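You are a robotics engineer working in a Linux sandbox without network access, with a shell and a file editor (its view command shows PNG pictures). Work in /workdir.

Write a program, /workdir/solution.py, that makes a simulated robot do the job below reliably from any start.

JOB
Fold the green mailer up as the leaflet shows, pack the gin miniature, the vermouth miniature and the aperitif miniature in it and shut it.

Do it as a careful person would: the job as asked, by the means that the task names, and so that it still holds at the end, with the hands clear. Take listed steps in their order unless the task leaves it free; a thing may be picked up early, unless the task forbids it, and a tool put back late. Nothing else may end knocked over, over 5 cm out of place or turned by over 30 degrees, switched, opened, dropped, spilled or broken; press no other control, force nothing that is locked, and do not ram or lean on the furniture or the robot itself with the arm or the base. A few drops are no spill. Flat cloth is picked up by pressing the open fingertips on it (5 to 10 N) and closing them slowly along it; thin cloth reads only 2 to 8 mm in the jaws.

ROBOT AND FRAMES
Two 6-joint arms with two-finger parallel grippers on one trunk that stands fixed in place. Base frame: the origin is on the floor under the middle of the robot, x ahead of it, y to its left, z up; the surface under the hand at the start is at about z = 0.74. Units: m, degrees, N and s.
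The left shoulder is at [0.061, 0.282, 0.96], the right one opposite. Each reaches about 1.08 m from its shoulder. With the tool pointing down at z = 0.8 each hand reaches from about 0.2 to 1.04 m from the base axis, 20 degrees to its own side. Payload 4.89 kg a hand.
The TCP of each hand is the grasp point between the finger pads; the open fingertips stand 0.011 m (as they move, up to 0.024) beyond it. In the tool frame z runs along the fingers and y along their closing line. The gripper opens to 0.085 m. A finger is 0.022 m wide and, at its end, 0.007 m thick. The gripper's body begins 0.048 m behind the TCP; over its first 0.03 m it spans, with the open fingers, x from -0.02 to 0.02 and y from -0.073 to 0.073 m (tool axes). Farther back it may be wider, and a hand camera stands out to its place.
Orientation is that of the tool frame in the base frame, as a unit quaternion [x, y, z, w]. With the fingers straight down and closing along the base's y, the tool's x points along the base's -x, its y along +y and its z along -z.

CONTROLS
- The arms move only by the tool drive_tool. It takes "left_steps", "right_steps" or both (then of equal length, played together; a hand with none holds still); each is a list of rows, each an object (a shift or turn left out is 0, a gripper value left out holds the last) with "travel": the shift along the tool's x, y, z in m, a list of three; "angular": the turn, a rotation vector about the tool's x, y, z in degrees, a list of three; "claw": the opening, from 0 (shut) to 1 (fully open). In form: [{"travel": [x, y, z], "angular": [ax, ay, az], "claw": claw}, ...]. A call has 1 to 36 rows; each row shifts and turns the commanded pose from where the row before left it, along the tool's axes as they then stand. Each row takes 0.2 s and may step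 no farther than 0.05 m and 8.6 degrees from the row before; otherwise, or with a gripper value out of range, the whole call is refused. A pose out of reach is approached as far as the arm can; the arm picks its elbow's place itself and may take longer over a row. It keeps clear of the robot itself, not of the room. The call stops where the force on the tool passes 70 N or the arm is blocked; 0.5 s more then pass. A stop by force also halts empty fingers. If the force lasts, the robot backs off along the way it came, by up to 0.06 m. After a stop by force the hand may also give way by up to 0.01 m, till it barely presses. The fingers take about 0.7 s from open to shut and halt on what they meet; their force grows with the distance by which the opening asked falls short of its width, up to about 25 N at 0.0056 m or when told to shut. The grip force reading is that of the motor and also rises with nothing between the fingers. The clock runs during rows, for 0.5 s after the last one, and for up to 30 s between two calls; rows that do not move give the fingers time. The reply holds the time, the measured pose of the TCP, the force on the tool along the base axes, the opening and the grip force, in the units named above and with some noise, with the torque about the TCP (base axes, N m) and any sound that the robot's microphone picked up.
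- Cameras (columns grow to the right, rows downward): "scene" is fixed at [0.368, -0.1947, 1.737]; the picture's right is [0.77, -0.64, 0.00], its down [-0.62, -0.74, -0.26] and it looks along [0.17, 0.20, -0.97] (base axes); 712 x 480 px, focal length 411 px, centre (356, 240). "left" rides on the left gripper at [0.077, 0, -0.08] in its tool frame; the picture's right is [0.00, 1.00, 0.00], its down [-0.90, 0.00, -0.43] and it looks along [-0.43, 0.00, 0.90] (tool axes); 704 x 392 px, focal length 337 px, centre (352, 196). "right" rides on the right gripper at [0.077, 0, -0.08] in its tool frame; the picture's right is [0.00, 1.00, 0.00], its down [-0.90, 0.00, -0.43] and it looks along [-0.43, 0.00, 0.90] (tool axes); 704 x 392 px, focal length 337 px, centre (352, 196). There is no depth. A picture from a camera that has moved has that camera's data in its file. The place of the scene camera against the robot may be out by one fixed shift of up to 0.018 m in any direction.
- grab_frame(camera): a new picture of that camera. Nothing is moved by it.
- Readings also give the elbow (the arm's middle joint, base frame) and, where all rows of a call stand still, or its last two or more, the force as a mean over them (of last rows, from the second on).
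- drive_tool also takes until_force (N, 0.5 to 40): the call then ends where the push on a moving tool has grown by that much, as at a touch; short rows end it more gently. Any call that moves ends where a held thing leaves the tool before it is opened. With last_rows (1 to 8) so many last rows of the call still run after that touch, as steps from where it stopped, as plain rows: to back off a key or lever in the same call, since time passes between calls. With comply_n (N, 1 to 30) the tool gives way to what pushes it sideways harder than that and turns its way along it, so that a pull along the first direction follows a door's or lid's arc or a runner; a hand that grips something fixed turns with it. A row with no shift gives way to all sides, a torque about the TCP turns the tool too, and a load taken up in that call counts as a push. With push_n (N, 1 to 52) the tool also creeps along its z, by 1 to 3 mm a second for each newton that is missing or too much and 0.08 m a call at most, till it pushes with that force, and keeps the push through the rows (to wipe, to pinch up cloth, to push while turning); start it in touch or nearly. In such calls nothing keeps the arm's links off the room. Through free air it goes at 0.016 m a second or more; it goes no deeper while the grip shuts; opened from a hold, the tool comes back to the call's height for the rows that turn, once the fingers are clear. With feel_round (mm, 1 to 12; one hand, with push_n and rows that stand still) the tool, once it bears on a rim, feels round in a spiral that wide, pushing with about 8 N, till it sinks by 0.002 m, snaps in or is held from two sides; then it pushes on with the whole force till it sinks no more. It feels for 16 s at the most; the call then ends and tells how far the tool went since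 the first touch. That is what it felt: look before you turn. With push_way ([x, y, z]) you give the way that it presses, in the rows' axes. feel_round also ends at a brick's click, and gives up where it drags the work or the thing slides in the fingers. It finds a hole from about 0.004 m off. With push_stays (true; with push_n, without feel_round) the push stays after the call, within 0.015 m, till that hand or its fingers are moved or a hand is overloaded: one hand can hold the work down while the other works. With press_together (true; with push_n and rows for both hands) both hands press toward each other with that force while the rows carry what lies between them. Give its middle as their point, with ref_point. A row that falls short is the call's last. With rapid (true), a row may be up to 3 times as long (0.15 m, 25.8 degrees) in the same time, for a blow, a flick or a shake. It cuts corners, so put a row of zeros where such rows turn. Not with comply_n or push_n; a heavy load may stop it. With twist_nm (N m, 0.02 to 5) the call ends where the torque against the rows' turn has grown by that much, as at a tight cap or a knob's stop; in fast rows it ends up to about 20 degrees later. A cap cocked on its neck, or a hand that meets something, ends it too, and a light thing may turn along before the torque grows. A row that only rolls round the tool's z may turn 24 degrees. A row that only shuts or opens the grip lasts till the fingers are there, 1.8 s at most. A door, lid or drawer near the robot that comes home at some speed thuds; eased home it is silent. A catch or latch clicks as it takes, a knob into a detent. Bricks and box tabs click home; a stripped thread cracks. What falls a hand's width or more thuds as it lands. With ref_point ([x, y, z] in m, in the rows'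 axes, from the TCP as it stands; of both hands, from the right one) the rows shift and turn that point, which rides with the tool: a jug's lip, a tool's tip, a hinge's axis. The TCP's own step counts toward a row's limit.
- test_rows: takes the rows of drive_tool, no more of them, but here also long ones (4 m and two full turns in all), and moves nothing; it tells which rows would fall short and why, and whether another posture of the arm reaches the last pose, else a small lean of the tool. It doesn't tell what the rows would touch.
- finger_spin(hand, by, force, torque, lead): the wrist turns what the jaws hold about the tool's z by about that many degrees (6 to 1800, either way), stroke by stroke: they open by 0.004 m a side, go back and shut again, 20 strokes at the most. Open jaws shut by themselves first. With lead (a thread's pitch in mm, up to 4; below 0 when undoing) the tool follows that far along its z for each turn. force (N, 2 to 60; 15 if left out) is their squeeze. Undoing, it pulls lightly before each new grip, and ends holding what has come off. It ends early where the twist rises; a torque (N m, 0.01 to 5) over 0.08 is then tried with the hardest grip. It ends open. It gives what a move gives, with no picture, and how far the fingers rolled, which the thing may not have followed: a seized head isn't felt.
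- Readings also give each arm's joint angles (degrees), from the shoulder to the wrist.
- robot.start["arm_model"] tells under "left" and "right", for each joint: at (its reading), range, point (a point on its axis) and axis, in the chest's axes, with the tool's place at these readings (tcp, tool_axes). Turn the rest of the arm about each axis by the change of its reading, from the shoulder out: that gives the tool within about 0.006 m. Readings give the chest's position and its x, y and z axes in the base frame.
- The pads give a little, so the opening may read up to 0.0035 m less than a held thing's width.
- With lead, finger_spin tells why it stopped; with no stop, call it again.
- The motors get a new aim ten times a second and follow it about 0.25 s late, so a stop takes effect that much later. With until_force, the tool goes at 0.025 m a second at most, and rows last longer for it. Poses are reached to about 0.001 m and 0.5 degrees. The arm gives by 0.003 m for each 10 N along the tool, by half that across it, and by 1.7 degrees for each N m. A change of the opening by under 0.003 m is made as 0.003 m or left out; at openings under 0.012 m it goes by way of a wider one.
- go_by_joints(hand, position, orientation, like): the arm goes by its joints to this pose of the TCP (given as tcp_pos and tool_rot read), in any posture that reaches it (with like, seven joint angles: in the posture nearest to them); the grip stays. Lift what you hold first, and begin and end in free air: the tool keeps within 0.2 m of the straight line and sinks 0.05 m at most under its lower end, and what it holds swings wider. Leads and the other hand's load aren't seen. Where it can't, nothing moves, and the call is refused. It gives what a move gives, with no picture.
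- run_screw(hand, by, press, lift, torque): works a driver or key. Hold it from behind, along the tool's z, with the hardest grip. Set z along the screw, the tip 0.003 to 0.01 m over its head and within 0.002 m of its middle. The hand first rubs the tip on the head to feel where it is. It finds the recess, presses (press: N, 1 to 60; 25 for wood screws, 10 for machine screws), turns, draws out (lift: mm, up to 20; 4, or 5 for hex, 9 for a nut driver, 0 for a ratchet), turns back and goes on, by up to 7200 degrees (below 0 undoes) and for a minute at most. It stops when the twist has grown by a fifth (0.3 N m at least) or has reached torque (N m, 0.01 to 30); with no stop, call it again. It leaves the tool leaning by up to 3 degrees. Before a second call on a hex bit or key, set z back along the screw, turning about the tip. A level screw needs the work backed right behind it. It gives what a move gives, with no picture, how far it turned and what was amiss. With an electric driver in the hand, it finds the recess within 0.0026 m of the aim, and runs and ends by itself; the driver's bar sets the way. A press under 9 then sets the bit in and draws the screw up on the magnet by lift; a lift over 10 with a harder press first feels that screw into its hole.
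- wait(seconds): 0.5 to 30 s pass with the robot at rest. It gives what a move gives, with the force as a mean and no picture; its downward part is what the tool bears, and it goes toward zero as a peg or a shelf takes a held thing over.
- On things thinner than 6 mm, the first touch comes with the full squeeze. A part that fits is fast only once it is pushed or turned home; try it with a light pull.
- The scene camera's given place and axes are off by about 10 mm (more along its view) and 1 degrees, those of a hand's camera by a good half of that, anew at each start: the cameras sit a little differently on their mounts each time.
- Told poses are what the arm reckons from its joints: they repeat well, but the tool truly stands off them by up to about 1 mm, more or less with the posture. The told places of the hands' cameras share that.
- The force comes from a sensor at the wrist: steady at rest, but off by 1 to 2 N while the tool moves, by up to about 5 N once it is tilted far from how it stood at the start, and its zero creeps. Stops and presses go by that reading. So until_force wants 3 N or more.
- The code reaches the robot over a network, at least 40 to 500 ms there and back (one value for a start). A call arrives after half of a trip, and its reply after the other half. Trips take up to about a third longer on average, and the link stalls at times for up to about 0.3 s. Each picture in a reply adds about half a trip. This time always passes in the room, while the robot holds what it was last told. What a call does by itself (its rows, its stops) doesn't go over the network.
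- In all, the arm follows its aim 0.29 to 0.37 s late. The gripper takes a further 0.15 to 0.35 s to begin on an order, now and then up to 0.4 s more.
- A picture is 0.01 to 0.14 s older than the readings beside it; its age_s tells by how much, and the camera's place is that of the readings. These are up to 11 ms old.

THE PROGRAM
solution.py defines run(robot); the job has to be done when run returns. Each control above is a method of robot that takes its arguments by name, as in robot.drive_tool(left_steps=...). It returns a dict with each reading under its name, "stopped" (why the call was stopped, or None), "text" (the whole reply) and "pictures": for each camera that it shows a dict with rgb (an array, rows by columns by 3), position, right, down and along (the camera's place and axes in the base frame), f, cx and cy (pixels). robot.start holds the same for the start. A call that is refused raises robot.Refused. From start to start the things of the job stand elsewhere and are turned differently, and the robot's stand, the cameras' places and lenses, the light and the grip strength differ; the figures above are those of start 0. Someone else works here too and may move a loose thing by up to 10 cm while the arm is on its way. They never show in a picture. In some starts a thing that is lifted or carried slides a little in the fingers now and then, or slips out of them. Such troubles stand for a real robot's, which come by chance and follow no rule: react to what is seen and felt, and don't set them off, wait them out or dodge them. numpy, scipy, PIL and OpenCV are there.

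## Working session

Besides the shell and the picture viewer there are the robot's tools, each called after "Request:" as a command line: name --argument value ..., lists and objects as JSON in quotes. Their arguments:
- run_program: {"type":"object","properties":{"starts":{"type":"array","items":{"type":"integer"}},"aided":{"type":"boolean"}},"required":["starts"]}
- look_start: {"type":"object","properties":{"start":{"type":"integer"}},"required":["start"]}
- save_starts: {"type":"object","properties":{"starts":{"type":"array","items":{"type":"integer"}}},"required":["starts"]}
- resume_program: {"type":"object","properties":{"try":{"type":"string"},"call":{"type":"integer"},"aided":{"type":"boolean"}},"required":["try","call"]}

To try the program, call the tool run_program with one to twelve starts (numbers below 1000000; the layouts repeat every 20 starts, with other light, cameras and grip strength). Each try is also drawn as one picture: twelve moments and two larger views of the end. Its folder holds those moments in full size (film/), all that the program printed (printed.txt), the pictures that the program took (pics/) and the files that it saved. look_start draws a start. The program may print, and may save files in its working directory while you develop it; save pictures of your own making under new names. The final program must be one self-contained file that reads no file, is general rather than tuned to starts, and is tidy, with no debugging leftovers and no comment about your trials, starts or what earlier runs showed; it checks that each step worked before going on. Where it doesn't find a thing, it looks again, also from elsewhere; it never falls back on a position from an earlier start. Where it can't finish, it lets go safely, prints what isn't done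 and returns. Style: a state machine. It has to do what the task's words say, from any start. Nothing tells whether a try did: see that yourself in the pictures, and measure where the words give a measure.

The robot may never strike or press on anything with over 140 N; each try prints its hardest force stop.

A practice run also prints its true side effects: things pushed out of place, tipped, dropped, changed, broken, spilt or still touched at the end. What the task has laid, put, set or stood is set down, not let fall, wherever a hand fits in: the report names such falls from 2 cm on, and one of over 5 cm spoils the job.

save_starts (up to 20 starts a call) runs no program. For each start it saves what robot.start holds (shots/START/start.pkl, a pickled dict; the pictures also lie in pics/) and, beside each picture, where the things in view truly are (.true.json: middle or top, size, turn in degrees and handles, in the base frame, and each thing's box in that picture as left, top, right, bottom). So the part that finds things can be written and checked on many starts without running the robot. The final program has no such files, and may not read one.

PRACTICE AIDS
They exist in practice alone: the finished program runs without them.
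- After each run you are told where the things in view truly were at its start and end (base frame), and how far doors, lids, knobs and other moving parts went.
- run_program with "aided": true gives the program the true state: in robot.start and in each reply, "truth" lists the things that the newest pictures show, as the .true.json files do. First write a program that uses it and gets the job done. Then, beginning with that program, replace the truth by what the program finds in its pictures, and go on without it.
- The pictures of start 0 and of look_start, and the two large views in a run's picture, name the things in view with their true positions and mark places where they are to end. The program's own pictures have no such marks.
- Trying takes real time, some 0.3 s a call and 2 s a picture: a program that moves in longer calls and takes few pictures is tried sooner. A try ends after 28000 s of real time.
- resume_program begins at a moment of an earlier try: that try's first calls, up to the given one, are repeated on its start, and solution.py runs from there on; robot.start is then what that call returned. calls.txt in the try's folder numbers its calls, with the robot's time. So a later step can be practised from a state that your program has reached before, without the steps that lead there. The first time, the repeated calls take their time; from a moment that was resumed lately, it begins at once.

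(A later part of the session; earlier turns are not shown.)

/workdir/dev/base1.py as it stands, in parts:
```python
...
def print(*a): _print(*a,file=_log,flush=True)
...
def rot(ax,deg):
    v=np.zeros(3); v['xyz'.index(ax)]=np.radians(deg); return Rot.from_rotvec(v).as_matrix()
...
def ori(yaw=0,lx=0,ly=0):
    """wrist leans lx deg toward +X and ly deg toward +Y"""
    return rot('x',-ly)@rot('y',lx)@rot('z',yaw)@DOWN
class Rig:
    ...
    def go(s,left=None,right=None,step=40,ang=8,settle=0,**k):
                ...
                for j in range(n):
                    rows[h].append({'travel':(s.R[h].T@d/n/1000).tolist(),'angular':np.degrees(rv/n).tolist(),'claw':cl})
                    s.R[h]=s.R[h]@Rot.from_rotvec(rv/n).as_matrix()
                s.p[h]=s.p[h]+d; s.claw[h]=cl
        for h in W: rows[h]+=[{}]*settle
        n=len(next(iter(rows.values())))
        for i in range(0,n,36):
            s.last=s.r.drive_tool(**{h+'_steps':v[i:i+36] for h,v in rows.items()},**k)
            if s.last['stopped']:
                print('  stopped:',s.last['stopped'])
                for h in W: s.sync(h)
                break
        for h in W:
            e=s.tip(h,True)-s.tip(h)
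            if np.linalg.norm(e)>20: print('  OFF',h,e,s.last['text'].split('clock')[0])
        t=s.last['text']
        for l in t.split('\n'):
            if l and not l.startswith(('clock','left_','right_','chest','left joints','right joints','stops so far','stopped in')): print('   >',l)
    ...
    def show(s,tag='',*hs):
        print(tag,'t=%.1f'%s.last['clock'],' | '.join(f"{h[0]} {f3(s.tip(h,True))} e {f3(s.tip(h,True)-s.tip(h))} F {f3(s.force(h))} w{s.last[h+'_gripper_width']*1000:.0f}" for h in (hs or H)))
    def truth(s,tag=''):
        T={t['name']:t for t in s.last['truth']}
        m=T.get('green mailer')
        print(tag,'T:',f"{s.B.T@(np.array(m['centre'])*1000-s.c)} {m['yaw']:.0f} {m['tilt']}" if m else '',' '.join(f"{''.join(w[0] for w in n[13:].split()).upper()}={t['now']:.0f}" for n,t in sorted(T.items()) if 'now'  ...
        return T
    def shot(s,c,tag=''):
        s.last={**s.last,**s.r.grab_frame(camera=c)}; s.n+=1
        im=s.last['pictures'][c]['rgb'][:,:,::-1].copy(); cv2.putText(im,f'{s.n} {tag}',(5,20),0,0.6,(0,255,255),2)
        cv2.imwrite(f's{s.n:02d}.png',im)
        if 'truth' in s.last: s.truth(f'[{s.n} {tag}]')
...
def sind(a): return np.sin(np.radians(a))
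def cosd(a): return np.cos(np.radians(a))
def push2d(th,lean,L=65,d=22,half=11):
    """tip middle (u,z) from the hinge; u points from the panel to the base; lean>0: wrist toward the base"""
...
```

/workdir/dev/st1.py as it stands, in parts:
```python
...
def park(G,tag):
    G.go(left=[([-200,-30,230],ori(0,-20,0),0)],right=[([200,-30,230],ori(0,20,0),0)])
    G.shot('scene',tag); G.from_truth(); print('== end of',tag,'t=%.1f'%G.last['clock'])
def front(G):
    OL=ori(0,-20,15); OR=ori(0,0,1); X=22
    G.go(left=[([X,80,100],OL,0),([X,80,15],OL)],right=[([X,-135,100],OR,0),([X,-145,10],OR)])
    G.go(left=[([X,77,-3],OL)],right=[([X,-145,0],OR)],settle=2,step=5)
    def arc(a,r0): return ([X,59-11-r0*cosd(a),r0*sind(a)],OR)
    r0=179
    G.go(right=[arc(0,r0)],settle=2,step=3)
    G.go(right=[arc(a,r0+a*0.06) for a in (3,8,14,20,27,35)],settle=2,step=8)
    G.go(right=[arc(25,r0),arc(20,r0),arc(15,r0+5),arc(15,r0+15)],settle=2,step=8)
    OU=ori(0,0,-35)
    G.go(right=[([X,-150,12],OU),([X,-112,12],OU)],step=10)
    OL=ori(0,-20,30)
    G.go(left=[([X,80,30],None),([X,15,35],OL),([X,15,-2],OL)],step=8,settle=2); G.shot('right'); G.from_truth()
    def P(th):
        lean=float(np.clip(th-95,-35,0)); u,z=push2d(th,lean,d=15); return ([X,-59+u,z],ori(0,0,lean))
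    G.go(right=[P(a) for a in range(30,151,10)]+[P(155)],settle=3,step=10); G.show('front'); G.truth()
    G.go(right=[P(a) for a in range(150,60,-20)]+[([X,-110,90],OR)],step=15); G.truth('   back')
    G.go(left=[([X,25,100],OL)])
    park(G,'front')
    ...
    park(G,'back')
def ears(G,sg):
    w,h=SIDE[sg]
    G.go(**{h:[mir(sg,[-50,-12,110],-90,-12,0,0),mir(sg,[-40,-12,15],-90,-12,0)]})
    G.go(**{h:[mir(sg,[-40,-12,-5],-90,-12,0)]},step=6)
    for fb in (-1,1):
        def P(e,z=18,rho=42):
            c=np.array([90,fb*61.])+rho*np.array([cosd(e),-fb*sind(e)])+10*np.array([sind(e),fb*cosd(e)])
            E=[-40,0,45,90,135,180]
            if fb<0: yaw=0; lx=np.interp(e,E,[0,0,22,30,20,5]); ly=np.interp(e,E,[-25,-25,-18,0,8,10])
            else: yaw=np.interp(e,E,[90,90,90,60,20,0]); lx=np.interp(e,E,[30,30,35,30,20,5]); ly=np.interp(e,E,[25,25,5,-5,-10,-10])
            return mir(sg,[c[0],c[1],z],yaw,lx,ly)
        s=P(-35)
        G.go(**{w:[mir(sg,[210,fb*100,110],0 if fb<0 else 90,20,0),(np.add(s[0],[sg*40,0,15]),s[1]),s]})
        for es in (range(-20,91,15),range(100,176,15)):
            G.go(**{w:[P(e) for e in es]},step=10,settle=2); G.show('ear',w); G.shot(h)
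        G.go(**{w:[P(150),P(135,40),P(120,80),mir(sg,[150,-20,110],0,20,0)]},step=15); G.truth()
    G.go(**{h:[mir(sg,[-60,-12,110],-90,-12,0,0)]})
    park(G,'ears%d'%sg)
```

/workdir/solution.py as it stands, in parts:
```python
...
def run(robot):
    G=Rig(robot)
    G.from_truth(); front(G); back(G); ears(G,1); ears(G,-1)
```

View /workdir/runs/015_start9/film.png

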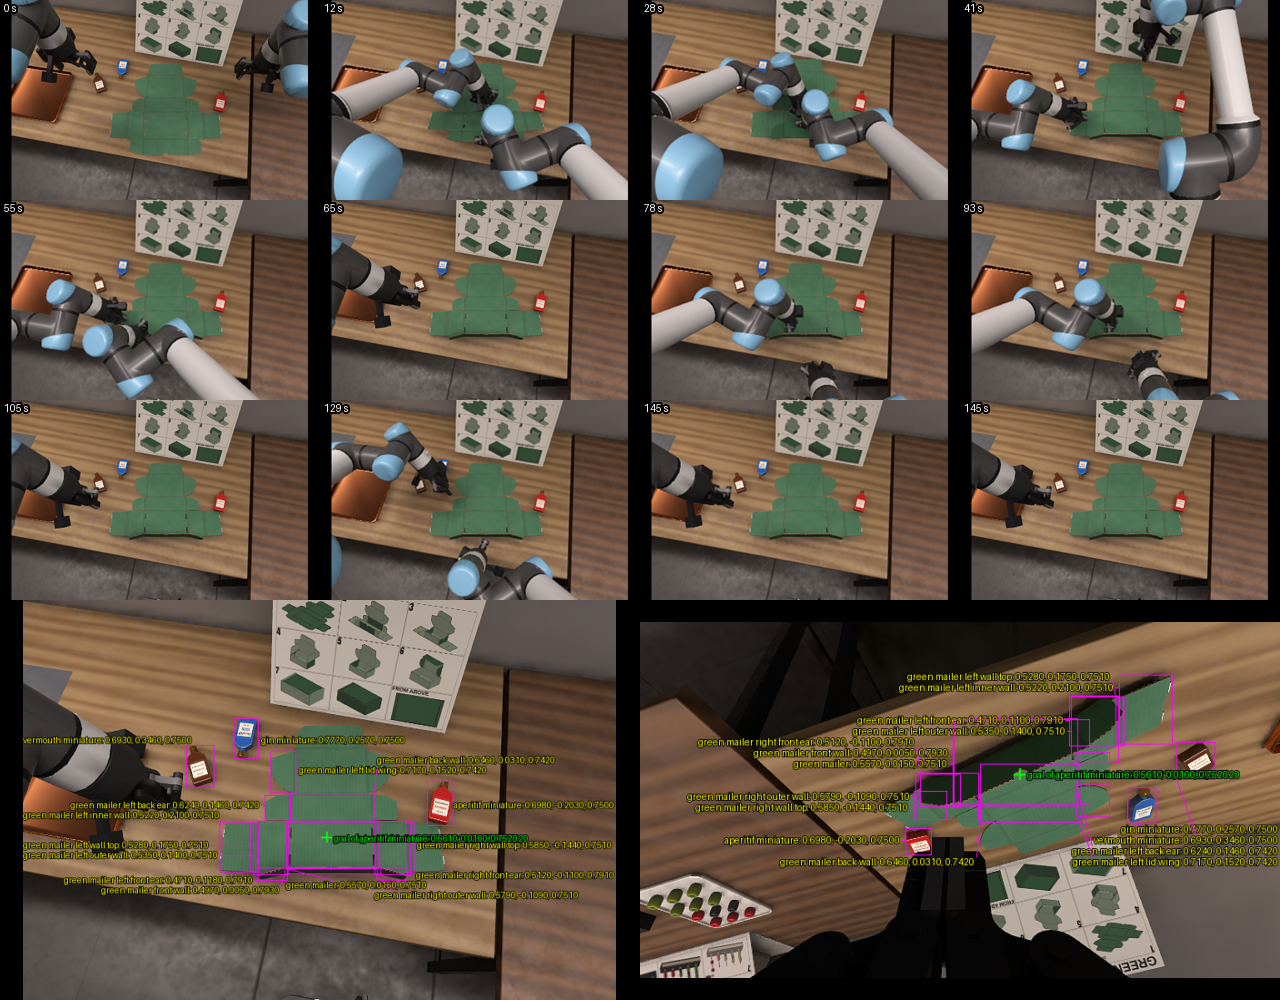

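```bash
cd /workdir && python3 -c "
import pickle
s=pickle.load(open('shots/9/start.pkl','rb'))
print([k for k in s])
for h in ('left','right'):
    m=s['arm_model'][h]
    for k,v in m.items():
        if isinstance(v,list) and isinstance(v[0],dict):
            for j in v: print('  ',j)
        else: print(k,v)
print(s['chest position'],s['chest axes'])
for i in range(20):
    s=pickle.load(open(f'shots/{i}/start.pkl','rb')); print(i,s['chest position'],s['left_tcp_pos'],s['right_tcp_pos'],s['left_tool_rot'],s['right_joint angles'])
"
```

```text
['stopped', 'text', 'clock', 'left_tcp_pos', 'left_tool_rot', 'left_wrist_force', 'left_moment', 'left_gripper_width', 'left_grasp_force', 'left_joint angles', 'left_elbow', 'right_tcp_pos', 'right_tool_rot', 'right_wrist_force', 'right_moment', 'right_gripper_width', 'right_grasp_force', 'right_joint angles', 'right_elbow', 'chest position', 'chest axes', 'pictures', 'arm_model']
at [-0.9, 4.56, 0.0, 94.6, 99.1, 89.97, -0.89]
range [[-170.0, 170.0], [-95.0, 112.0], [0.0, 0.0], [2.0, 164.0], [-66.0, 273.0], [-170.0, 170.0], [-175.0, 175.0]]
point [[0.06, 0.42, 0.0], [0.0622, 0.282, 0.0], [0.0622, 0.282, 0.0], [0.0939, 0.4135, 0.4237], [0.4809, 0.4196, 0.3613], [0.4829, 0.2926, 0.3613], [0.5828, 0.2941, 0.2612]]
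axis [[0.0, 0.0, -1.0], [-0.0157, 0.9999, 0.0], [0.0, 0.0, 0.0], [-0.0157, 0.9999, 0.0], [0.0157, -0.9999, 0.0], [0.9999, 0.0157, -0.001], [0.001, 0.0006, 1.0]]
slides [False, False, False, False, False, False, False]
tcp [0.5826, 0.294, 0.1191]
tool_axes [[-1.0, -0.0001, 0.001], [-0.0001, 1.0, -0.0006], [-0.001, -0.0006, -1.0]]
at [3.28, 22.07, 0.0, 84.55, 106.65, 89.93, 3.26]
range [[-170.0, 170.0], [-95.0, 112.0], [0.0, 0.0], [2.0, 164.0], [-66.0, 273.0], [-170.0, 170.0], [-175.0, 175.0]]
point [[0.06, -0.42, 0.0], [0.0521, -0.2822, 0.0], [0.0521, -0.2822, 0.0], [0.219, -0.4039, 0.3939], [0.594, -0.3824, 0.2817], [0.5868, -0.2556, 0.2817], [0.6867, -0.2497, 0.1818]]
axis [[0.0, 0.0, 1.0], [-0.0572, 0.9984, 0.0], [0.0, 0.0, 0.0], [-0.0572, 0.9984, 0.0], [0.0572, -0.9984, 0.0], [-0.9984, -0.0572, -0.0005], [0.0004, 0.0012, -1.0]]
slides [False, False, False, False, False, False, False]
tcp [0.6867, -0.2496, 0.0397]
tool_axes [[-1.0, -0.0004, -0.0004], [-0.0004, 1.0, 0.0012], [0.0004, 0.0012, -1.0]]
[0.0, -0.0, 0.96] [[1.0, 0.0, 0.0], [0.0, 1.0, 0.0], [0.0, 0.0, 1.0]]
0 [0.0001, 0.0, 0.9599] [0.6639, 0.2891, 1.0433] [0.5865, -0.3531, 1.0527] [0.0, 1.0, 0.0, 0.0] [-7.4, 4.3, 0.0, 98.8, 103.1, 90.0, -7.4]
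1 [-0.0, 0.0002, 0.9599] [0.6234, 0.4216, 1.042] [0.558, -0.0521, 0.992] [0.0, 1.0, 0.0, 0.0] [24.0, 18.4, 0.0, 90.8, 109.2, 90.0, 24.0]
2 [0.0001, 0.0001, 0.96] [0.4758, 0.3662, 1.0717] [0.6311, -0.1192, 0.9953] [0.001, 1.0, 0.001, -0.002] [15.8, 21.8, 0.0, 85.6, 107.3, 89.9, 15.7]
3 [0.0001, -0.0, 0.96] [0.5707, 0.2293, 1.0077] [0.5679, -0.2795, 1.0348] [0.0, 1.0, 0.0, -0.001] [0.7, 4.4, 0.0, 101.4, 105.7, 90.0, 0.8]
4 [-0.0, -0.0, 0.9601] [0.6859, 0.4183, 1.0653] [0.5486, -0.1156, 1.03] [0.0, 1.0, 0.0, 0.0] [18.5, 11.1, 0.0, 94.4, 105.5, 90.0, 18.5]
5 [-0.0001, 0.0001, 0.9601] [0.69, 0.304, 1.0424] [0.5809, -0.237, 0.9994] [0.0, 1.0, 0.0, 0.0] [5.3, 9.3, 0.0, 101.3, 110.7, 90.0, 5.3]
6 [0.0, 0.0001, 0.9602] [0.55, 0.3514, 1.0476] [0.5465, -0.125, 1.0242] [0.0, 1.0, 0.0, 0.0] [17.6, 10.5, 0.0, 96.1, 106.6, 90.0, 17.7]
7 [0.0002, 0.0002, 0.9599] [0.5156, 0.2192, 1.0358] [0.6371, -0.2013, 0.9907] [0.0, 1.0, 0.0, -0.001] [8.2, 18.2, 0.0, 91.3, 109.6, 90.0, 8.2]
8 [0.0, 0.0001, 0.96] [0.6418, 0.3718, 1.044] [0.6044, -0.1559, 0.98] [-0.001, 1.0, 0.0, 0.0] [13.1, 17.1, 0.0, 94.4, 111.6, 90.0, 13.0]
9 [0.0, -0.0, 0.96] [0.5824, 0.294, 1.079] [0.6867, -0.2494, 0.9996] [0.0, 1.0, 0.0, -0.001] [3.3, 22.1, 0.0, 84.6, 106.6, 89.9, 3.3]
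10 [0.0001, 0.0, 0.96] [0.6027, 0.3869, 0.9973] [0.5467, -0.1223, 0.988] [0.0, 1.0, 0.0, 0.0] [17.9, 12.3, 0.0, 99.4, 111.8, 90.0, 17.8]
11 [0.0002, 0.0, 0.9601] [0.5506, 0.4456, 0.984] [0.5523, -0.0938, 0.9795] [0.0, 1.0, 0.0, 0.0] [20.4, 15.3, 0.0, 96.9, 112.3, 90.0, 20.5]
12 [0.0001, 0.0, 0.96] [0.5541, 0.3742, 0.9788] [0.5263, -0.1907, 1.0019] [0.0, 1.0, 0.0, 0.0] [11.3, 4.9, 0.0, 105.9, 110.7, 90.1, 11.2]
13 [0.0001, -0.0001, 0.9603] [0.6704, 0.1787, 0.9791] [0.5394, -0.2631, 1.0473] [0.0, 1.0, 0.0, 0.0] [2.7, 0.8, 0.0, 103.3, 104.1, 90.0, 2.7]
14 [0.0001, 0.0, 0.9599] [0.7295, 0.3049, 0.9745] [0.6322, -0.4098, 0.9875] [0.0, 1.0, 0.0, 0.0] [-12.6, 12.6, 0.0, 99.2, 111.8, 89.9, -12.5]
15 [0.0002, -0.0001, 0.9599] [0.5372, 0.2999, 1.0191] [0.5439, -0.1352, 1.017] [0.0, 1.0, 0.0, -0.001] [16.7, 9.8, 0.0, 98.0, 107.8, 90.0, 16.6]
16 [-0.0, -0.0001, 0.9602] [0.5873, 0.4183, 1.0602] [0.534, -0.1705, 1.067] [0.0, 1.0, 0.0, 0.0] [13.3, 4.6, 0.0, 96.4, 100.9, 90.0, 13.3]
17 [-0.0002, 0.0001, 0.96] [0.5156, 0.315, 1.0428] [0.5896, -0.2087, 1.0187] [0.001, 1.0, 0.0, -0.001] [8.2, 10.9, 0.0, 96.4, 107.3, 90.0, 8.2]
18 [0.0, -0.0001, 0.96] [0.5299, 0.3289, 1.0373] [0.5587, -0.0505, 1.0172] [0.0, 1.0, 0.0, 0.0] [24.1, 17.6, 0.0, 88.1, 105.8, 90.0, 24.1]
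19 [-0.0001, -0.0, 0.96] [0.5082, 0.3639, 0.9986] [0.6419, -0.0803, 0.9815] [0.0, 1.0, 0.0, 0.0] [18.8, 26.0, 0.0, 81.5, 107.6, 90.0, 18.8]
```

```bash
cd /workdir && cat > dev/model.py <<'E'
"""offline models: card, gripper, arm.  mm."""
import numpy as np, cv2
from scipy.spatial.transform import Rotation as Rot
def rect(x0,x1,y0,y1): return [(x0,y0),(x1,y0),(x1,y1),(x0,y1)]
PAN={'B':(None,None,None,rect(-93.4,93.4,-59,59)),
 'FW':('B',(0,-59),(0,-1),rect(-90,90,-124,-59)),
 'BW':('B',(0,59),(0,1),rect(-90,90,59,124)),
 'L':('BW',(0,124),(0,1),rect(-82,82,124,238.7)),
 'TF':('L',(0,238.7),(0,1),[(-76.5,238.7),(76.5,238.7),(76.5,278),(70.6,292),(56.5,298),(-56.5,298),(-70.6,292),(-76.5,278)])}
for n,s in (('R',1),('L',-1)):
    m=lambda P:[(s*x,y) for x,y in P]
    ear=[(90,62),(141,62.5),(144.5,66.5),(144.5,107),(120,120),(90,122)]
    PAN[n+'FE']=('FW',(s*90,0),(s,0),m([(x,-y) for x,y in ear]))
    PAN[n+'BE']=('BW',(s*90,0),(s,0),m(ear))
    PAN[n+'OW']=('B',(s*93.4,0),(s,0),m(rect(93.4,158.4,-60.5,60.5)))
    PAN[n+'WT']=(n+'OW',(s*158.4,0),(s,0),m(rect(158.4,165,-57,57)))
    PAN[n+'IW']=(n+'WT',(s*165,0),(s,0),m([(165,-56.5),(228.5,-54),(228.5,54),(165,56.5)]))
    PAN[n+'LW']=('L',(s*82,0),(s,0),m([(82,127),(102,132),(117,144),(130,160),(137,175),(137,214),(125,230),(82,233)]))
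def frames(A):
    F={}
    for n,(par,p,d,_) in PAN.items():
        if par is None: F[n]=(np.eye(3),np.array([0,0,1.5])); continue
        R0,t0=F[par]; p=np.array([*p,0.]); R=Rot.from_rotvec(np.cross([*d,0.],[0,0,1.])*np.radians(A.get(n,0))).as_matrix()
        F[n]=(R0@R,t0+R0@(p-R@p))
    return F
def polydist(P,q):
    P=np.array(P,float); a=P; b=np.roll(P,-1,0); e=b-a
    w=q[:,None]-a; t=np.clip((w*e).sum(2)/(e*e).sum(1),0,1)
    d=np.linalg.norm(w-t[...,None]*e,axis=2).min(1)
    c=e[:,0]*w[...,1]-e[:,1]*w[...,0]
    return np.where((c>=0).all(1)|(c<=0).all(1),0,d)
def prism(P,x0,x1,h):
    P=np.array(P,float); out=[]
    xs=np.linspace(x0,x1,int((x1-x0)/h)+2)
    for a,b in zip(P,np.roll(P,-1,0)):
        for t in np.linspace(0,1,int(np.linalg.norm(b-a)/h)+2): out+=[(x,*(a+t*(b-a))) for x in xs]
    g=np.array([(y,z) for y in np.arange(P[:,0].min(),P[:,0].max(),h) for z in np.arange(P[:,1].min(),P[:,1].max(),h)])
    if len(g):
        g=g[polydist(P,g)==0]; out+=[(x,*v) for v in g for x in (x0,x1)]
    return np.array(out)
def bar(a,b,r):
    a=np.array(a,float); b=np.array(b,float); e=(b-a)/np.linalg.norm(b-a)*r; n=np.array([-e[1],e[0]])
    return [a-e,a-.7*e+.7*n,a+n,b+n,b+.7*e+.7*n,b+e,b+.7*e-.7*n,b-n,a-n,a-.7*e-.7*n]
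_g={}
def grip(claw):
    """points in the tool frame with origin at the fingertip middle -> dict part: points"""
    k=round(claw,2)
    if k in _g: return _g[k]
    w=claw*42.7; J=np.array([w+7.5,-44.5]); S=np.array([13.2,J[1]-np.sqrt(57.5**2-(J[0]-13.2)**2)])
    a=np.arctan2(37,44)-np.arctan2(J[0]-S[0],J[1]-S[1]); D=S+[17.4,-6]; K=D+[31.5*np.cos(a)+3.7*np.sin(a),31.5*np.sin(a)-3.7*np.cos(a)]
    C=J+[18,-6.5]
    one={'pad':prism(rect(w,w+7.3,-37.5,0),-11,11,2),'fol':prism([(w+6,-7),(w+13.5,-8),(w+30.5,-48),(w+28,-56),(w+2,-48)],-12.5,12.5,2.5),
         'link':np.vstack([prism(bar(S,J,6),-19.5,19.5,3),prism(bar(C,K,6),-7,7,3),prism(bar(K,D,7),-11,11,4)])}
    out={n:np.vstack([p,p*[1,-1,1]]) for n,p in one.items()}
    z0=S[1]+8; th=np.linspace(0,2*np.pi,60)
    out['body']=np.vstack([prism(rect(-38,38,z0-20,z0),-22,22,4)]+[np.c_[r*np.cos(th),r*1.05*np.sin(th),np.full(60,z)] for z,r in [(z0-5,30)]+[(z,38) for z in np.arange(z0-15,-230,-4)]])
    from_tcp=np.sqrt(57.5**2-(claw*42.6-5.7)**2)-33
    c=prism(rect(-21,21,-23,2),-21,21,4)@Rot.from_euler('y',-25.5,degrees=True).as_matrix().T+[77,0,-80-from_tcp]
    out['cam']=np.vstack([c,prism(rect(-12,12,-125-from_tcp,-110-from_tcp),35,80,4)])
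    _g[k]=out; return out
def clear(A,p,R,claw=0,lim=8):
    F=frames(A); res={}
    for part,P in grip(claw).items():
        W=P@R.T+p
        if W[:,2].min()<lim: res['table']=min(res.get('table',(99,'')),(round(W[:,2].min(),1),part))
        for n,(Rn,t) in F.items():
            q=(W-t)@Rn; q=q[abs(q[:,2])<lim+1.5]
            if not len(q): continue
            d=polydist(PAN[n][3],q[:,:2]); z=abs(q[:,2])-1.5
            d=np.where(d>0,np.hypot(d,np.maximum(z,0)),z).min()
            if d<lim: res[n]=min(res.get(n,(99,'')),(round(d,1),part))
    return ' '.join(f'{n}:{v[0]}{v[1][0]}' for n,v in res.items())
def ik(hand,tcp,R):
    """base frame mm -> joints, capsules; None if out of reach"""
    M=np.diag([1,1 if hand=='right' else -1,1.]); p=M@tcp; zt=M@R[:,2]; xt=M@R[:,0]
    B=np.array([60,-420,960.]); W=p-242*zt-B
    q1=np.arctan2(W[1],W[0])-np.arcsin(134/np.hypot(*W[:2])); u=np.array([np.cos(q1),np.sin(q1),0]); v=np.array([-u[1],u[0],0]); z=np.array([0,0,1.])
    n=np.cross(v,zt); n/=np.linalg.norm(n); W2=W+100*n; a,h=W2@u,W2[2]; r=np.hypot(a,h)
    if r>816: return None
    q4=np.arccos((r*r-425**2-392**2)/(2*425*392)); q2=np.arctan2(a,h)-np.arctan2(392*np.sin(q4),425+392*np.cos(q4))
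    q5=q2+q4+np.arctan2(-n[2],-n@u); q6=np.arccos(zt@v); q7=np.arctan2(np.cross(n,xt)@zt,n@xt)
    E=425*(np.sin(q2)*u+np.cos(q2)*z)
    caps=[(138*v,E+138*v,58),(E+190*v,E-30*v,60),(E+7*v,W2-127*v,45),(W2-160*v,W2,42),(W2+30*n,W,42),(W-30*zt,W+165*zt,42)]
    caps=[(M@(x+B),M@(y+B),rr) for x,y,rr in caps]
    return np.degrees([q1,q2,q4,q5,q6,q7]),caps,r
def capdist(A,B):
    t=np.linspace(0,1,12)[:,None]; best=(1e9,)
    for i,(a,b,r) in enumerate(A):
        P=a+t*(b-a)
        for j,(c,d,s) in enumerate(B):
            e=d-c; k=np.clip((P-c)@e/(e@e),0,1)[:,None]
            best=min(best,(np.linalg.norm(P-c-k*e,axis=1).min()-r-s,i,j))
    return best
def draw(items,fn='v/a.png',sc=1.3):
    """items: list of (A,[(p,R,claw)..]); each drawn from the front, the side and above"""
    rows=[]
    for A,Gs in items:
        F=frames(A); row=[]
        for ax,org in (((0,2),(.5,.93)),((1,2),(.5,.93)),((0,1),(.5,.55))):
            im=np.full((340,460,3),255,np.uint8); f=lambda P:np.c_[460*org[0]+P[:,ax[0]]*sc*.8,340*org[1]-P[:,ax[1]]*sc*.8].astype(int)
            for p,R,c in Gs:
                for part,P in grip(c).items():
                    q=f(P@R.T+p); q=q[(q[:,0]>=0)&(q[:,0]<460)&(q[:,1]>=0)&(q[:,1]<340)]; im[q[:,1],q[:,0]]=(0,0,255) if part=='pad' else (140,140,140)
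            for n,(Rn,t) in F.items(): cv2.polylines(im,[f(np.c_[PAN[n][3],np.zeros(len(PAN[n][3]))]@Rn.T+t)],True,(0,130,0),1,cv2.LINE_AA)
            row.append(im)
        rows.append(np.hstack(row))
    cv2.imwrite(fn,np.vstack(rows))
E
cat > dev/dry.py <<'E'
"""dry run of solution.py on a perfect robot: reach and arm/arm distance"""
import sys,pickle,numpy as np
sys.path.insert(0,'/workdir/dev'); from model import *
class Fake:
    class Refused(Exception): pass
    def __init__(s,x=551,y=15,yaw=-80):
        s.start=pickle.load(open('/workdir/shots/9/start.pkl','rb')); s.st=dict(s.start); s.n=0; s.t=0; s.claw={'left':1,'right':1}
        s.start['truth']=s.st['truth']=[{'name':'green mailer','centre':[x/1e3,y/1e3,.741],'yaw':yaw,'tilt':0}]
    def drive_tool(s,left_steps=None,right_steps=None,**k):
        s.n+=1; S={'left':left_steps,'right':right_steps}; N=len(left_steps or right_steps); worst=(1e9,); msg=set(); s.t+=N*.2+.8
        for i in range(N):
            C={}
            for h,rows in S.items():
                p=np.array(s.st[h+'_tcp_pos']); R=Rot.from_quat(s.st[h+'_tool_rot'])
                if rows:
                    r=rows[i]; p=p+R.apply(r.get('travel',[0,0,0])); R=R*Rot.from_rotvec(r.get('angular',[0,0,0]),degrees=True)
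                    s.st[h+'_tcp_pos']=p; s.st[h+'_tool_rot']=R.as_quat()
                a=ik(h,p*1000,R.as_matrix())
                if a is None or a[2]>808: msg.add(h+' reach'); continue
                q=a[0]; C[h]=a[1]
                if abs(q[5])>165 or not 20<q[4]<160 or q[2]>160 or q[3]<-60: msg.add(h+' joint %s'%(np.round(q,-1),))
            if len(C)==2: worst=min(worst,capdist(C['left'],C['right'])+(i,))
        if worst[0]<25 or msg: print('call',s.n,'arms %.0f links %d,%d row %d'%worst if len(worst)>1 else '',list(msg)[:3])
        s.st['clock']=s.t
        return dict(s.st)
    def grab_frame(s,camera): s.n+=1; return {'pictures':s.start['pictures'],'truth':s.st['truth']}
    def wait(s,seconds): s.n+=1; return dict(s.st)
if __name__=='__main__':
    import os; os.makedirs('/tmp/dry',exist_ok=True); os.chdir('/tmp/dry'); sys.path.insert(0,'/workdir'); import solution
    F=Fake(*map(float,sys.argv[1:])); solution.run(F); print('calls',F.n,'time %.0f'%F.t)
E
python3 - <<'E'
import sys,pickle; sys.path.insert(0,'dev')
from model import *
for i in (9,1):
  s=pickle.load(open(f'shots/{i}/start.pkl','rb'))
  for h in ('left','right'): print(ik(h,np.array(s[h+'_tcp_pos'])*1000,Rot.from_quat(s[h+'_tool_rot']).as_matrix())[0].round(1),s[h+'_joint angles'])
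E
python3 dev/dry.py
```

```text
[-0.9  4.6 94.6 99.1 90.  -0.9] [-0.9, 4.6, 0.0, 94.6, 99.1, 90.0, -0.9]
[  3.3  22.1  84.5 106.6  89.9   3.3] [3.3, 22.1, 0.0, 84.6, 106.6, 89.9, 3.3]
[-13.9   9.1  95.  104.1  90.  -13.9] [-13.9, 9.1, 0.0, 95.0, 104.1, 90.0, -13.9]
[ 24.   18.4  90.8 109.2  90.   24. ] [24.0, 18.4, 0.0, 90.8, 109.2, 90.0, 24.0]
call 9 arms 21 links 5,5 row 20 []
call 10 arms 24 links 5,5 row 0 []
call 14 arms 286 links 5,5 row 10 ['right reach']
call 15  ['right reach']
call 16  ['right reach']
call 17  ['right reach']
call 19 arms 171 links 5,5 row 13 ['right reach']
call 21 arms 102 links 5,5 row 0 ['right reach']
calls 58 time 147
```

```bash
cd /workdir && python3 - <<'E'
import sys,pickle,os; sys.path.insert(0,'dev'); os.chdir('/tmp/dry')
from model import *
from base1 import ori,rot
B=rot('z',-90)
for y in (-150,0,100):
  for lx in (0,25,45):
    o=[]
    for ly in (-20,0,10,20,30,40):
        R=B@ori(0,lx,ly); best=0
        for x in range(600,1150,5):
            a=ik('right',np.array([x,y,750.])-24*R[:,2],R)
            if a and a[2]<808: best=x
        o.append(best)
    print(y,lx,o)
E
python3 - <<'E'
import json
for i in range(20):
    T={}
    for c in ['scene','left','right']:
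        for t in json.load(open(f'/workdir/shots/{i}/pics/000_{c}.true.json'))['things']: T[t['name']]=t
    m=T['green mailer']; print(i,m['centre'][:2],m['yaw'],[ (n[:5],t['centre'][:2]) for n,t in T.items() if 'mailer' not in n and 'centre' in t])
E
```

```text
0 [0.614, -0.12] -14.0 [('gin m', [0.52, 0.189]), ('vermo', [0.805, 0.244]), ('aperi', [0.56, -0.345]), ('coppe', [0.645, 0.495])]
1 [0.494, 0.161] -133.0 [('gin m', [0.379, 0.333]), ('vermo', [0.711, 0.367]), ('aperi', [0.414, -0.3])]
2 [0.417, 0.079] -77.0 [('gin m', [0.483, 0.323]), ('vermo', [0.692, 0.32]), ('aperi', [0.599, -0.225])]
3 [0.505, -0.021] -110.0 [('gin m', [0.519, 0.224]), ('vermo', [0.743, 0.168]), ('aperi', [0.635, -0.398]), ('coppe', [0.595, 0.445])]
4 [0.572, 0.037] 39.0 [('gin m', [0.445, 0.37]), ('vermo', [0.657, 0.295]), ('aperi', [0.556, -0.213]), ('coppe', [0.545, 0.595])]
5 [0.582, 0.004] -102.0 [('gin m', [0.496, 0.274]), ('vermo', [0.692, 0.24]), ('aperi', [0.79, -0.258])]
6 [0.376, 0.09] -92.0 [('gin m', [0.466, 0.321]), ('vermo', [0.626, 0.256]), ('aperi', [0.676, -0.292])]
7 [0.495, -0.011] -80.0 [('gin m', [0.49, 0.281]), ('vermo', [0.733, 0.264]), ('aperi', [0.593, -0.362])]
8 [0.54, 0.036] -128.0 [('gin m', [0.663, 0.4]), ('vermo', [0.771, 0.399]), ('aperi', [0.623, -0.275])]
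9 [0.551, 0.015] -80.0 [('gin m', [0.777, 0.257]), ('vermo', [0.693, 0.346]), ('aperi', [0.698, -0.203])]
10 [0.58, 0.09] -96.0 [('gin m', [0.565, 0.43]), ('vermo', [0.791, 0.345]), ('aperi', [0.692, -0.217])]
11 [0.548, 0.11] -161.0 [('gin m', [0.781, 0.408]), ('vermo', [0.558, 0.327]), ('aperi', [0.505, -0.239]), ('coppe', [0.595, 0.595])]
12 [0.477, 0.023] -103.0 [('gin m', [0.665, 0.218]), ('vermo', [0.55, 0.343]), ('aperi', [0.662, -0.169]), ('coppe', [0.545, 0.545])]
13 [0.745, -0.091] 83.0 [('gin m', [0.658, 0.134]), ('vermo', [0.874, 0.262]), ('aperi', [0.556, -0.328]), ('coppe', [0.645, 0.445])]
14 [0.608, -0.11] -99.0 [('gin m', [0.562, 0.218]), ('vermo', [0.79, 0.145]), ('aperi', [0.681, -0.36]), ('coppe', [0.645, 0.445])]
15 [0.725, -0.017] -156.0 [('gin m', [0.521, 0.192]), ('vermo', [0.711, 0.308]), ('aperi', [0.585, -0.199]), ('coppe', [0.695, 0.545])]
16 [0.505, 0.068] -112.0 [('gin m', [0.45, 0.285]), ('vermo', [0.657, 0.264]), ('aperi', [0.463, -0.349]), ('coppe', [0.545, 0.495])]
17 [0.594, 0.06] -174.0 [('gin m', [0.496, 0.287]), ('vermo', [0.722, 0.263]), ('aperi', [0.59, -0.358]), ('coppe', [0.595, 0.495])]
18 [0.483, 0.129] -86.0 [('gin m', [0.546, 0.378]), ('vermo', [0.776, 0.342]), ('aperi', [0.743, -0.201])]
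19 [0.513, 0.14] -64.0 [('gin m', [0.525, 0.401]), ('vermo', [0.66, 0.349]), ('aperi', [0.433, -0.21])]Traceback (most recent call last):
  File "<stdin>", line 2, in <module>
ModuleNotFoundError: No module named 'model'
```

View /workdir/v/top.jpg

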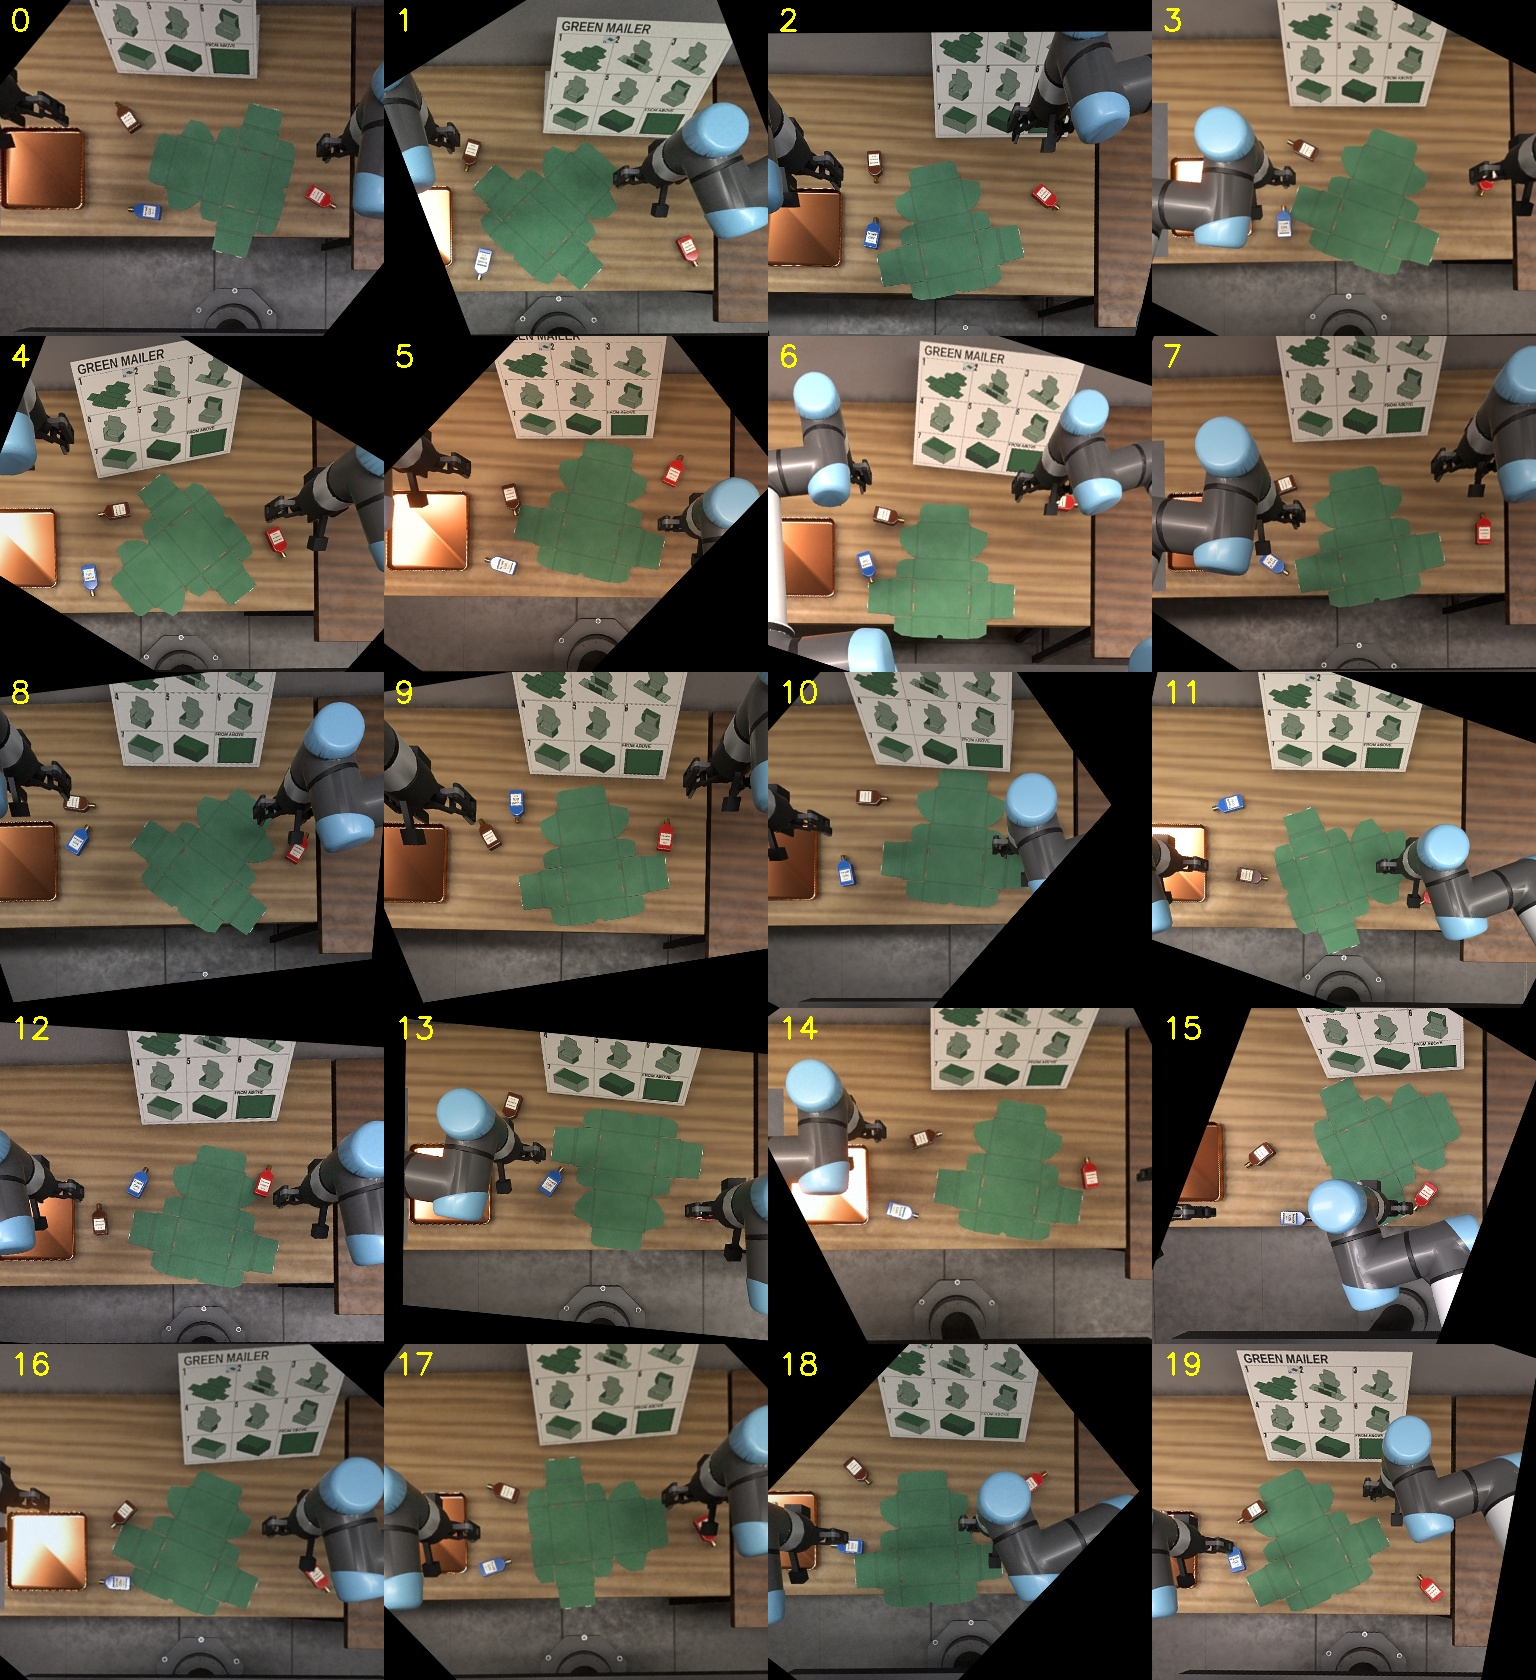

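```bash
cd /workdir && python3 - <<'E'
s=open('dev/st1.py').read()
a=s.index("    G.go(right=[P(a) for a in range(30,151,10)]+[P(155)]"); b=s.index("def ears")
s=s[:a]+'''    G.go(right=[P(a) for a in range(30,161,10)]+[P(167)],settle=3,step=10); G.show('front'); G.truth()
    G.go(right=[P(a) for a in range(160,60,-20)]+[([X,-110,90],OR)],step=15); G.truth('   back')
    G.go(left=[([X,25,100],OL)])
    park(G,'front')
def back1(G):
    OL=ori(0,-25,-12); OR=ori(90,35,0)
    G.go(left=[([10,-5,100],OL,0),([10,-5,25],OL)],right=[([200,195,100],OR,0),([175,195,30],OR)])
    G.go(left=[([10,-5,-1],OL)],step=5,settle=2); G.show(); G.truth()
    def P(th,r=135):
        return ([np.interp(th,[10,40,90],[135,125,112]),59+r*cosd(th)+np.interp(th,[10,60,110],[0,10,14]),r*sind(th)-np.interp(th,[10,40,90],[19,33,33])],ori(90,np.interp(th,[10,40],[35,45]),0))
    G.go(right=[([165,192,5],OR),P(10)],step=10,settle=2); G.show(); G.truth()
    for es in ((20,30,40),(50,60,70),(80,90,100,110)):
        G.go(right=[P(a) for a in es],step=15,settle=2); G.show(); G.shot('right')
    G.go(right=[P(a) for a in (90,70,50,40)]+[([190,180,70],None)],step=25); G.truth()
    G.go(left=[([0,-15,100],OL)])
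    park(G,'back1')
def back2(G):
    OL=ori(-90,-30,0); X=-10
    def P(th,L=239,d=25):
        u,z=push2d(th,0,L=L,d=d,half=8); return ([X,59-u,z],ori(90,20,0))
    G.go(left=[([-145,-15,100],OL,0),([-145,-15,20],OL)],right=[([200,200,260],ori(90,20,0)),([X,250,240],ori(90,20,0))])
    G.go(left=[([-145,-15,-1],OL)],right=[([X,250,160],None)],step=8,settle=2); G.show(); G.truth()
    G.go(right=[P(a) for a in range(55,126,10)],step=25,settle=2); G.show(); G.shot('left')
    G.go(right=[P(130,160),P(135,100),P(140,80),P(147,80)],step=15,settle=2); G.show(); G.truth()
    G.go(right=[P(155,80),P(162,80),P(167,80)],step=15,settle=3); G.show(); G.shot('left')
    G.go(right=[P(150,80),P(140,80),P(130,160),P(120),P(100),P(80),P(70),([100,200,280],ori(90,20,0))],step=25); G.truth()
    G.go(left=[([-170,0,100],OL)])
    park(G,'back2')
'''+s[b:]
s=s.replace("E=[-40,0,45,90,135,180]","E=[-55,0,45,90,135,180]").replace("s=P(-35)","s=P(-50)").replace("range(-20,91,15)","range(-30,91,15)").replace("range(100,176,15)","range(105,181,15)")
open('dev/st1.py','w').write(s)
s=open('dev/base1.py').read()
s=s.replace("""            if s.last['stopped']:
""","""            if 'out of reach' in s.last['text']: print(s.last['text'][:300]); raise SystemExit
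            if s.last['stopped']:
""")
open('dev/base1.py','w').write(s)
E
dev/mk 'G.from_truth(); front(G); back1(G); back2(G); ears(G,1); ears(G,-1)'; python3 dev/dry.py
cat > /tmp/c.py <<'E'
import sys,os; sys.path.insert(0,'/workdir/dev'); sys.path.insert(0,'/workdir'); os.chdir('/tmp/dry')
from model import *
from solution import *
print=__builtins__.print
for fb in (-1,1):
  for e in range(-45,181,15):
    c=np.array([90,fb*61.])+42*np.array([cosd(e),-fb*sind(e)])+10*np.array([sind(e),fb*cosd(e)])
    E=[-55,0,45,90,135,180]
    if fb<0: yaw=0; lx=np.interp(e,E,[0,0,22,30,20,5]); ly=np.interp(e,E,[-25,-25,-18,0,8,10])
    else: yaw=np.interp(e,E,[90,90,90,60,20,0]); lx=np.interp(e,E,[30,30,35,30,20,5]); ly=np.interp(e,E,[25,25,5,-5,-10,-10])
    A={'FW':87,'BW':87,'RFE':e if fb<0 else 93,'RBE':e if fb>0 else -30}
    print(fb,e,clear(A,np.array([*c,18]),ori(yaw,lx,ly)))
E
python3 /tmp/c.py
```

```text
call 9 arms 14 links 5,5 row 21 []
call 10 arms 17 links 5,5 row 0 []
calls 71 time 170
-1 -45 RFE:-1.5p
-1 -30 RFE:-1.4f
-1 -15 RFE:-1.5p
-1 0 RFE:-0.6p
-1 15 RFE:-1.5f
-1 30 RFE:-1.5p
-1 45 RFE:-1.5f
-1 60 RFE:-1.4f
-1 75 RFE:-1.5f
-1 90 RFE:0.8f
-1 105 RFE:-1.5f
-1 120 RFE:-1.5p
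-1 135 RFE:-1.4f
-1 150 RFE:-1.5f
-1 165 FW:6.7l RFE:-1.5f
-1 180 FW:-1.5f RFE:-1.5f
1 -45 RBE:-1.5f
1 -30 RBE:-1.5f
1 -15 RBE:-1.5f
1 0 RBE:-1.5f
1 15 RBE:-1.5f
1 30 RBE:-1.5f ROW:7.6p
1 45 RBE:-1.5f
1 60 RBE:-1.5f
1 75 RBE:-1.5f
1 90 RBE:-1.5p
1 105 RBE:-1.5p RFE:2.6f
1 120 RBE:-1.5p RFE:1.9f
1 135 RBE:-1.5f RFE:5.5l
1 150 RBE:-1.5f
1 165 BW:5.5f RBE:-1.5f L:4.9b RLW:5.7b
1 180 BW:-1.5f RBE:-1.5f L:-1.5b RLW:2.6b TF:6.2b
```

Request:
run_program --starts '[9]' --aided true

```text
start 9: the program ran to its end; ended at 173 s after 71 calls; force stops 1, the hardest at 70 N; side effects: none; picture: runs/016_start9/film.png
truly, at the start (base frame, m): green mailer middle [0.551, 0.015, 0.741], turned -80.0 degrees; gin miniature middle [0.777, 0.257, 0.75], turned 93.0 degrees; green mailer inside top [0.555, 0.016, 0.743], turned -80.0 degrees; vermouth miniature middle [0.693, 0.346, 0.75], turned -60.0 degrees; aperitif miniature middle [0.698, -0.203, 0.75], turned -96.0 degrees; green mailer right inner wall middle [0.584, -0.179, 0.741], turned to 0.0 degrees (shut 90.0, open 0.0); green mailer right wall top middle [0.578, -0.144, 0.741], turned to 0.0 degrees (shut 90.0, open 0.0); green mailer right back ear middle [0.659, -0.084, 0.741], turned to 0.0 degrees (shut 90.0, open 0.0); green mailer right outer wall middle [0.572, -0.109, 0.741], turned to -0.0 degrees (shut 90.0, open 0.0); green mailer right lid wing middle [0.748, -0.059, 0.741], turned to 0.0 degrees (shut 90.0, open 0.0); green mailer left inner wall middle [0.517, 0.21, 0.741], turned to 0.0 degrees (shut 90.0, open 0.0); green mailer right front ear middle [0.482, -0.115, 0.741], turned to -0.0 degrees (shut 90.0, open 0.0); green mailer left wall top middle [0.523, 0.175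, 0.741], turned to 0.0 degrees (shut 90.0, open 0.0); green mailer left back ear middle [0.62, 0.145, 0.741], turned to 0.0 degrees (shut 90.0, open 0.0); green mailer left outer wall middle [0.529, 0.139, 0.741], turned to -0.0 degrees (shut 90.0, open 0.0); green mailer back wall middle [0.641, 0.031, 0.741], turned to -0.0 degrees (shut 90.0, open 0.0)
truly, at the end (base frame, m): green mailer middle [0.583, 0.056, 0.743], turned -59.0 degrees; gin miniature middle [0.777, 0.257, 0.75], turned 93.0 degrees; green mailer inside top [0.586, 0.059, 0.744], turned -59.0 degrees; vermouth miniature middle [0.693, 0.346, 0.75], turned -60.0 degrees; aperitif miniature middle [0.725, -0.207, 0.75], turned -117.0 degrees; green mailer right front ear middle [0.58, -0.081, 0.771], turned to -1.6 degrees (shut 90.0, open 0.0); green mailer left front ear middle [0.493, 0.107, 0.784], turned to 90.7 degrees (shut 90.0, open 0.0); green mailer right inner wall middle [0.685, -0.112, 0.743], turned to -0.0 degrees (shut 90.0, open 0.0); green mailer right wall top middle [0.667, -0.082, 0.743], turned to -0.0 degrees (shut 90.0, open 0.0); green mailer left inner wall middle [0.48, 0.225, 0.743], turned to -0.0 degrees (shut 90.0, open 0.0); green mailer right outer wall middle [0.648, -0.051, 0.743], turned to 0.0 degrees (shut 90.0, open 0.0); green mailer left wall top middle [0.499, 0.195, 0.743], turned to 0.1 degrees (shut 90.0, open 0.0); green mailer left outer wall middle [0.517, 0.164, 0.743], turned to 0.0 degrees (shut 90.0, open 0.0); green mailer right back ear middle [0.72, 0.004, 0.745], turned to 0.1 degrees (shut 90.0, open 0.0); green mailer left back ear middle [0.599, 0.202, 0.745], turned to 0.1 degrees (shut 90.0, open 0.0); green mailer front wall middle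 [0.52, 0.018, 0.773], turned to 60.6 degrees (shut 90.0, open 0.0)
truly, parts that move: green mailer right inner wall turns from 90 (shut) to 0 (open) degrees: 0 at the start, 0 to 0 on the way, -0 at the end; green mailer right wall top turns from 90 (shut) to 0 (open) degrees: 0 at the start, -0.1 to 0 on the way, -0 at the end; green mailer right back ear turns from 90 (shut) to 0 (open) degrees: 0 at the start, 0 to 0.1 on the way, 0.1 at the end; green mailer right outer wall turns from 90 (shut) to 0 (open) degrees: -0 at the start, -0 to 1.5 on the way, 0 at the end; green mailer right lid wing turns from 90 (shut) to 0 (open) degrees: 0 at the start, 0 to 1.4 on the way, 1.3 at the end; green mailer left inner wall turns from 90 (shut) to 0 (open) degrees: 0 at the start, -0.1 to 0 on the way, -0 at the end; green mailer right front ear turns from 90 (shut) to 0 (open) degrees: -0 at the start, -7.3 to 3.5 on the way, -1.6 at the end; green mailer left wall top turns from 90 (shut) to 0 (open) degrees: 0 at the start, -0.1 to 0.1 on the way, 0.1 at the end
```

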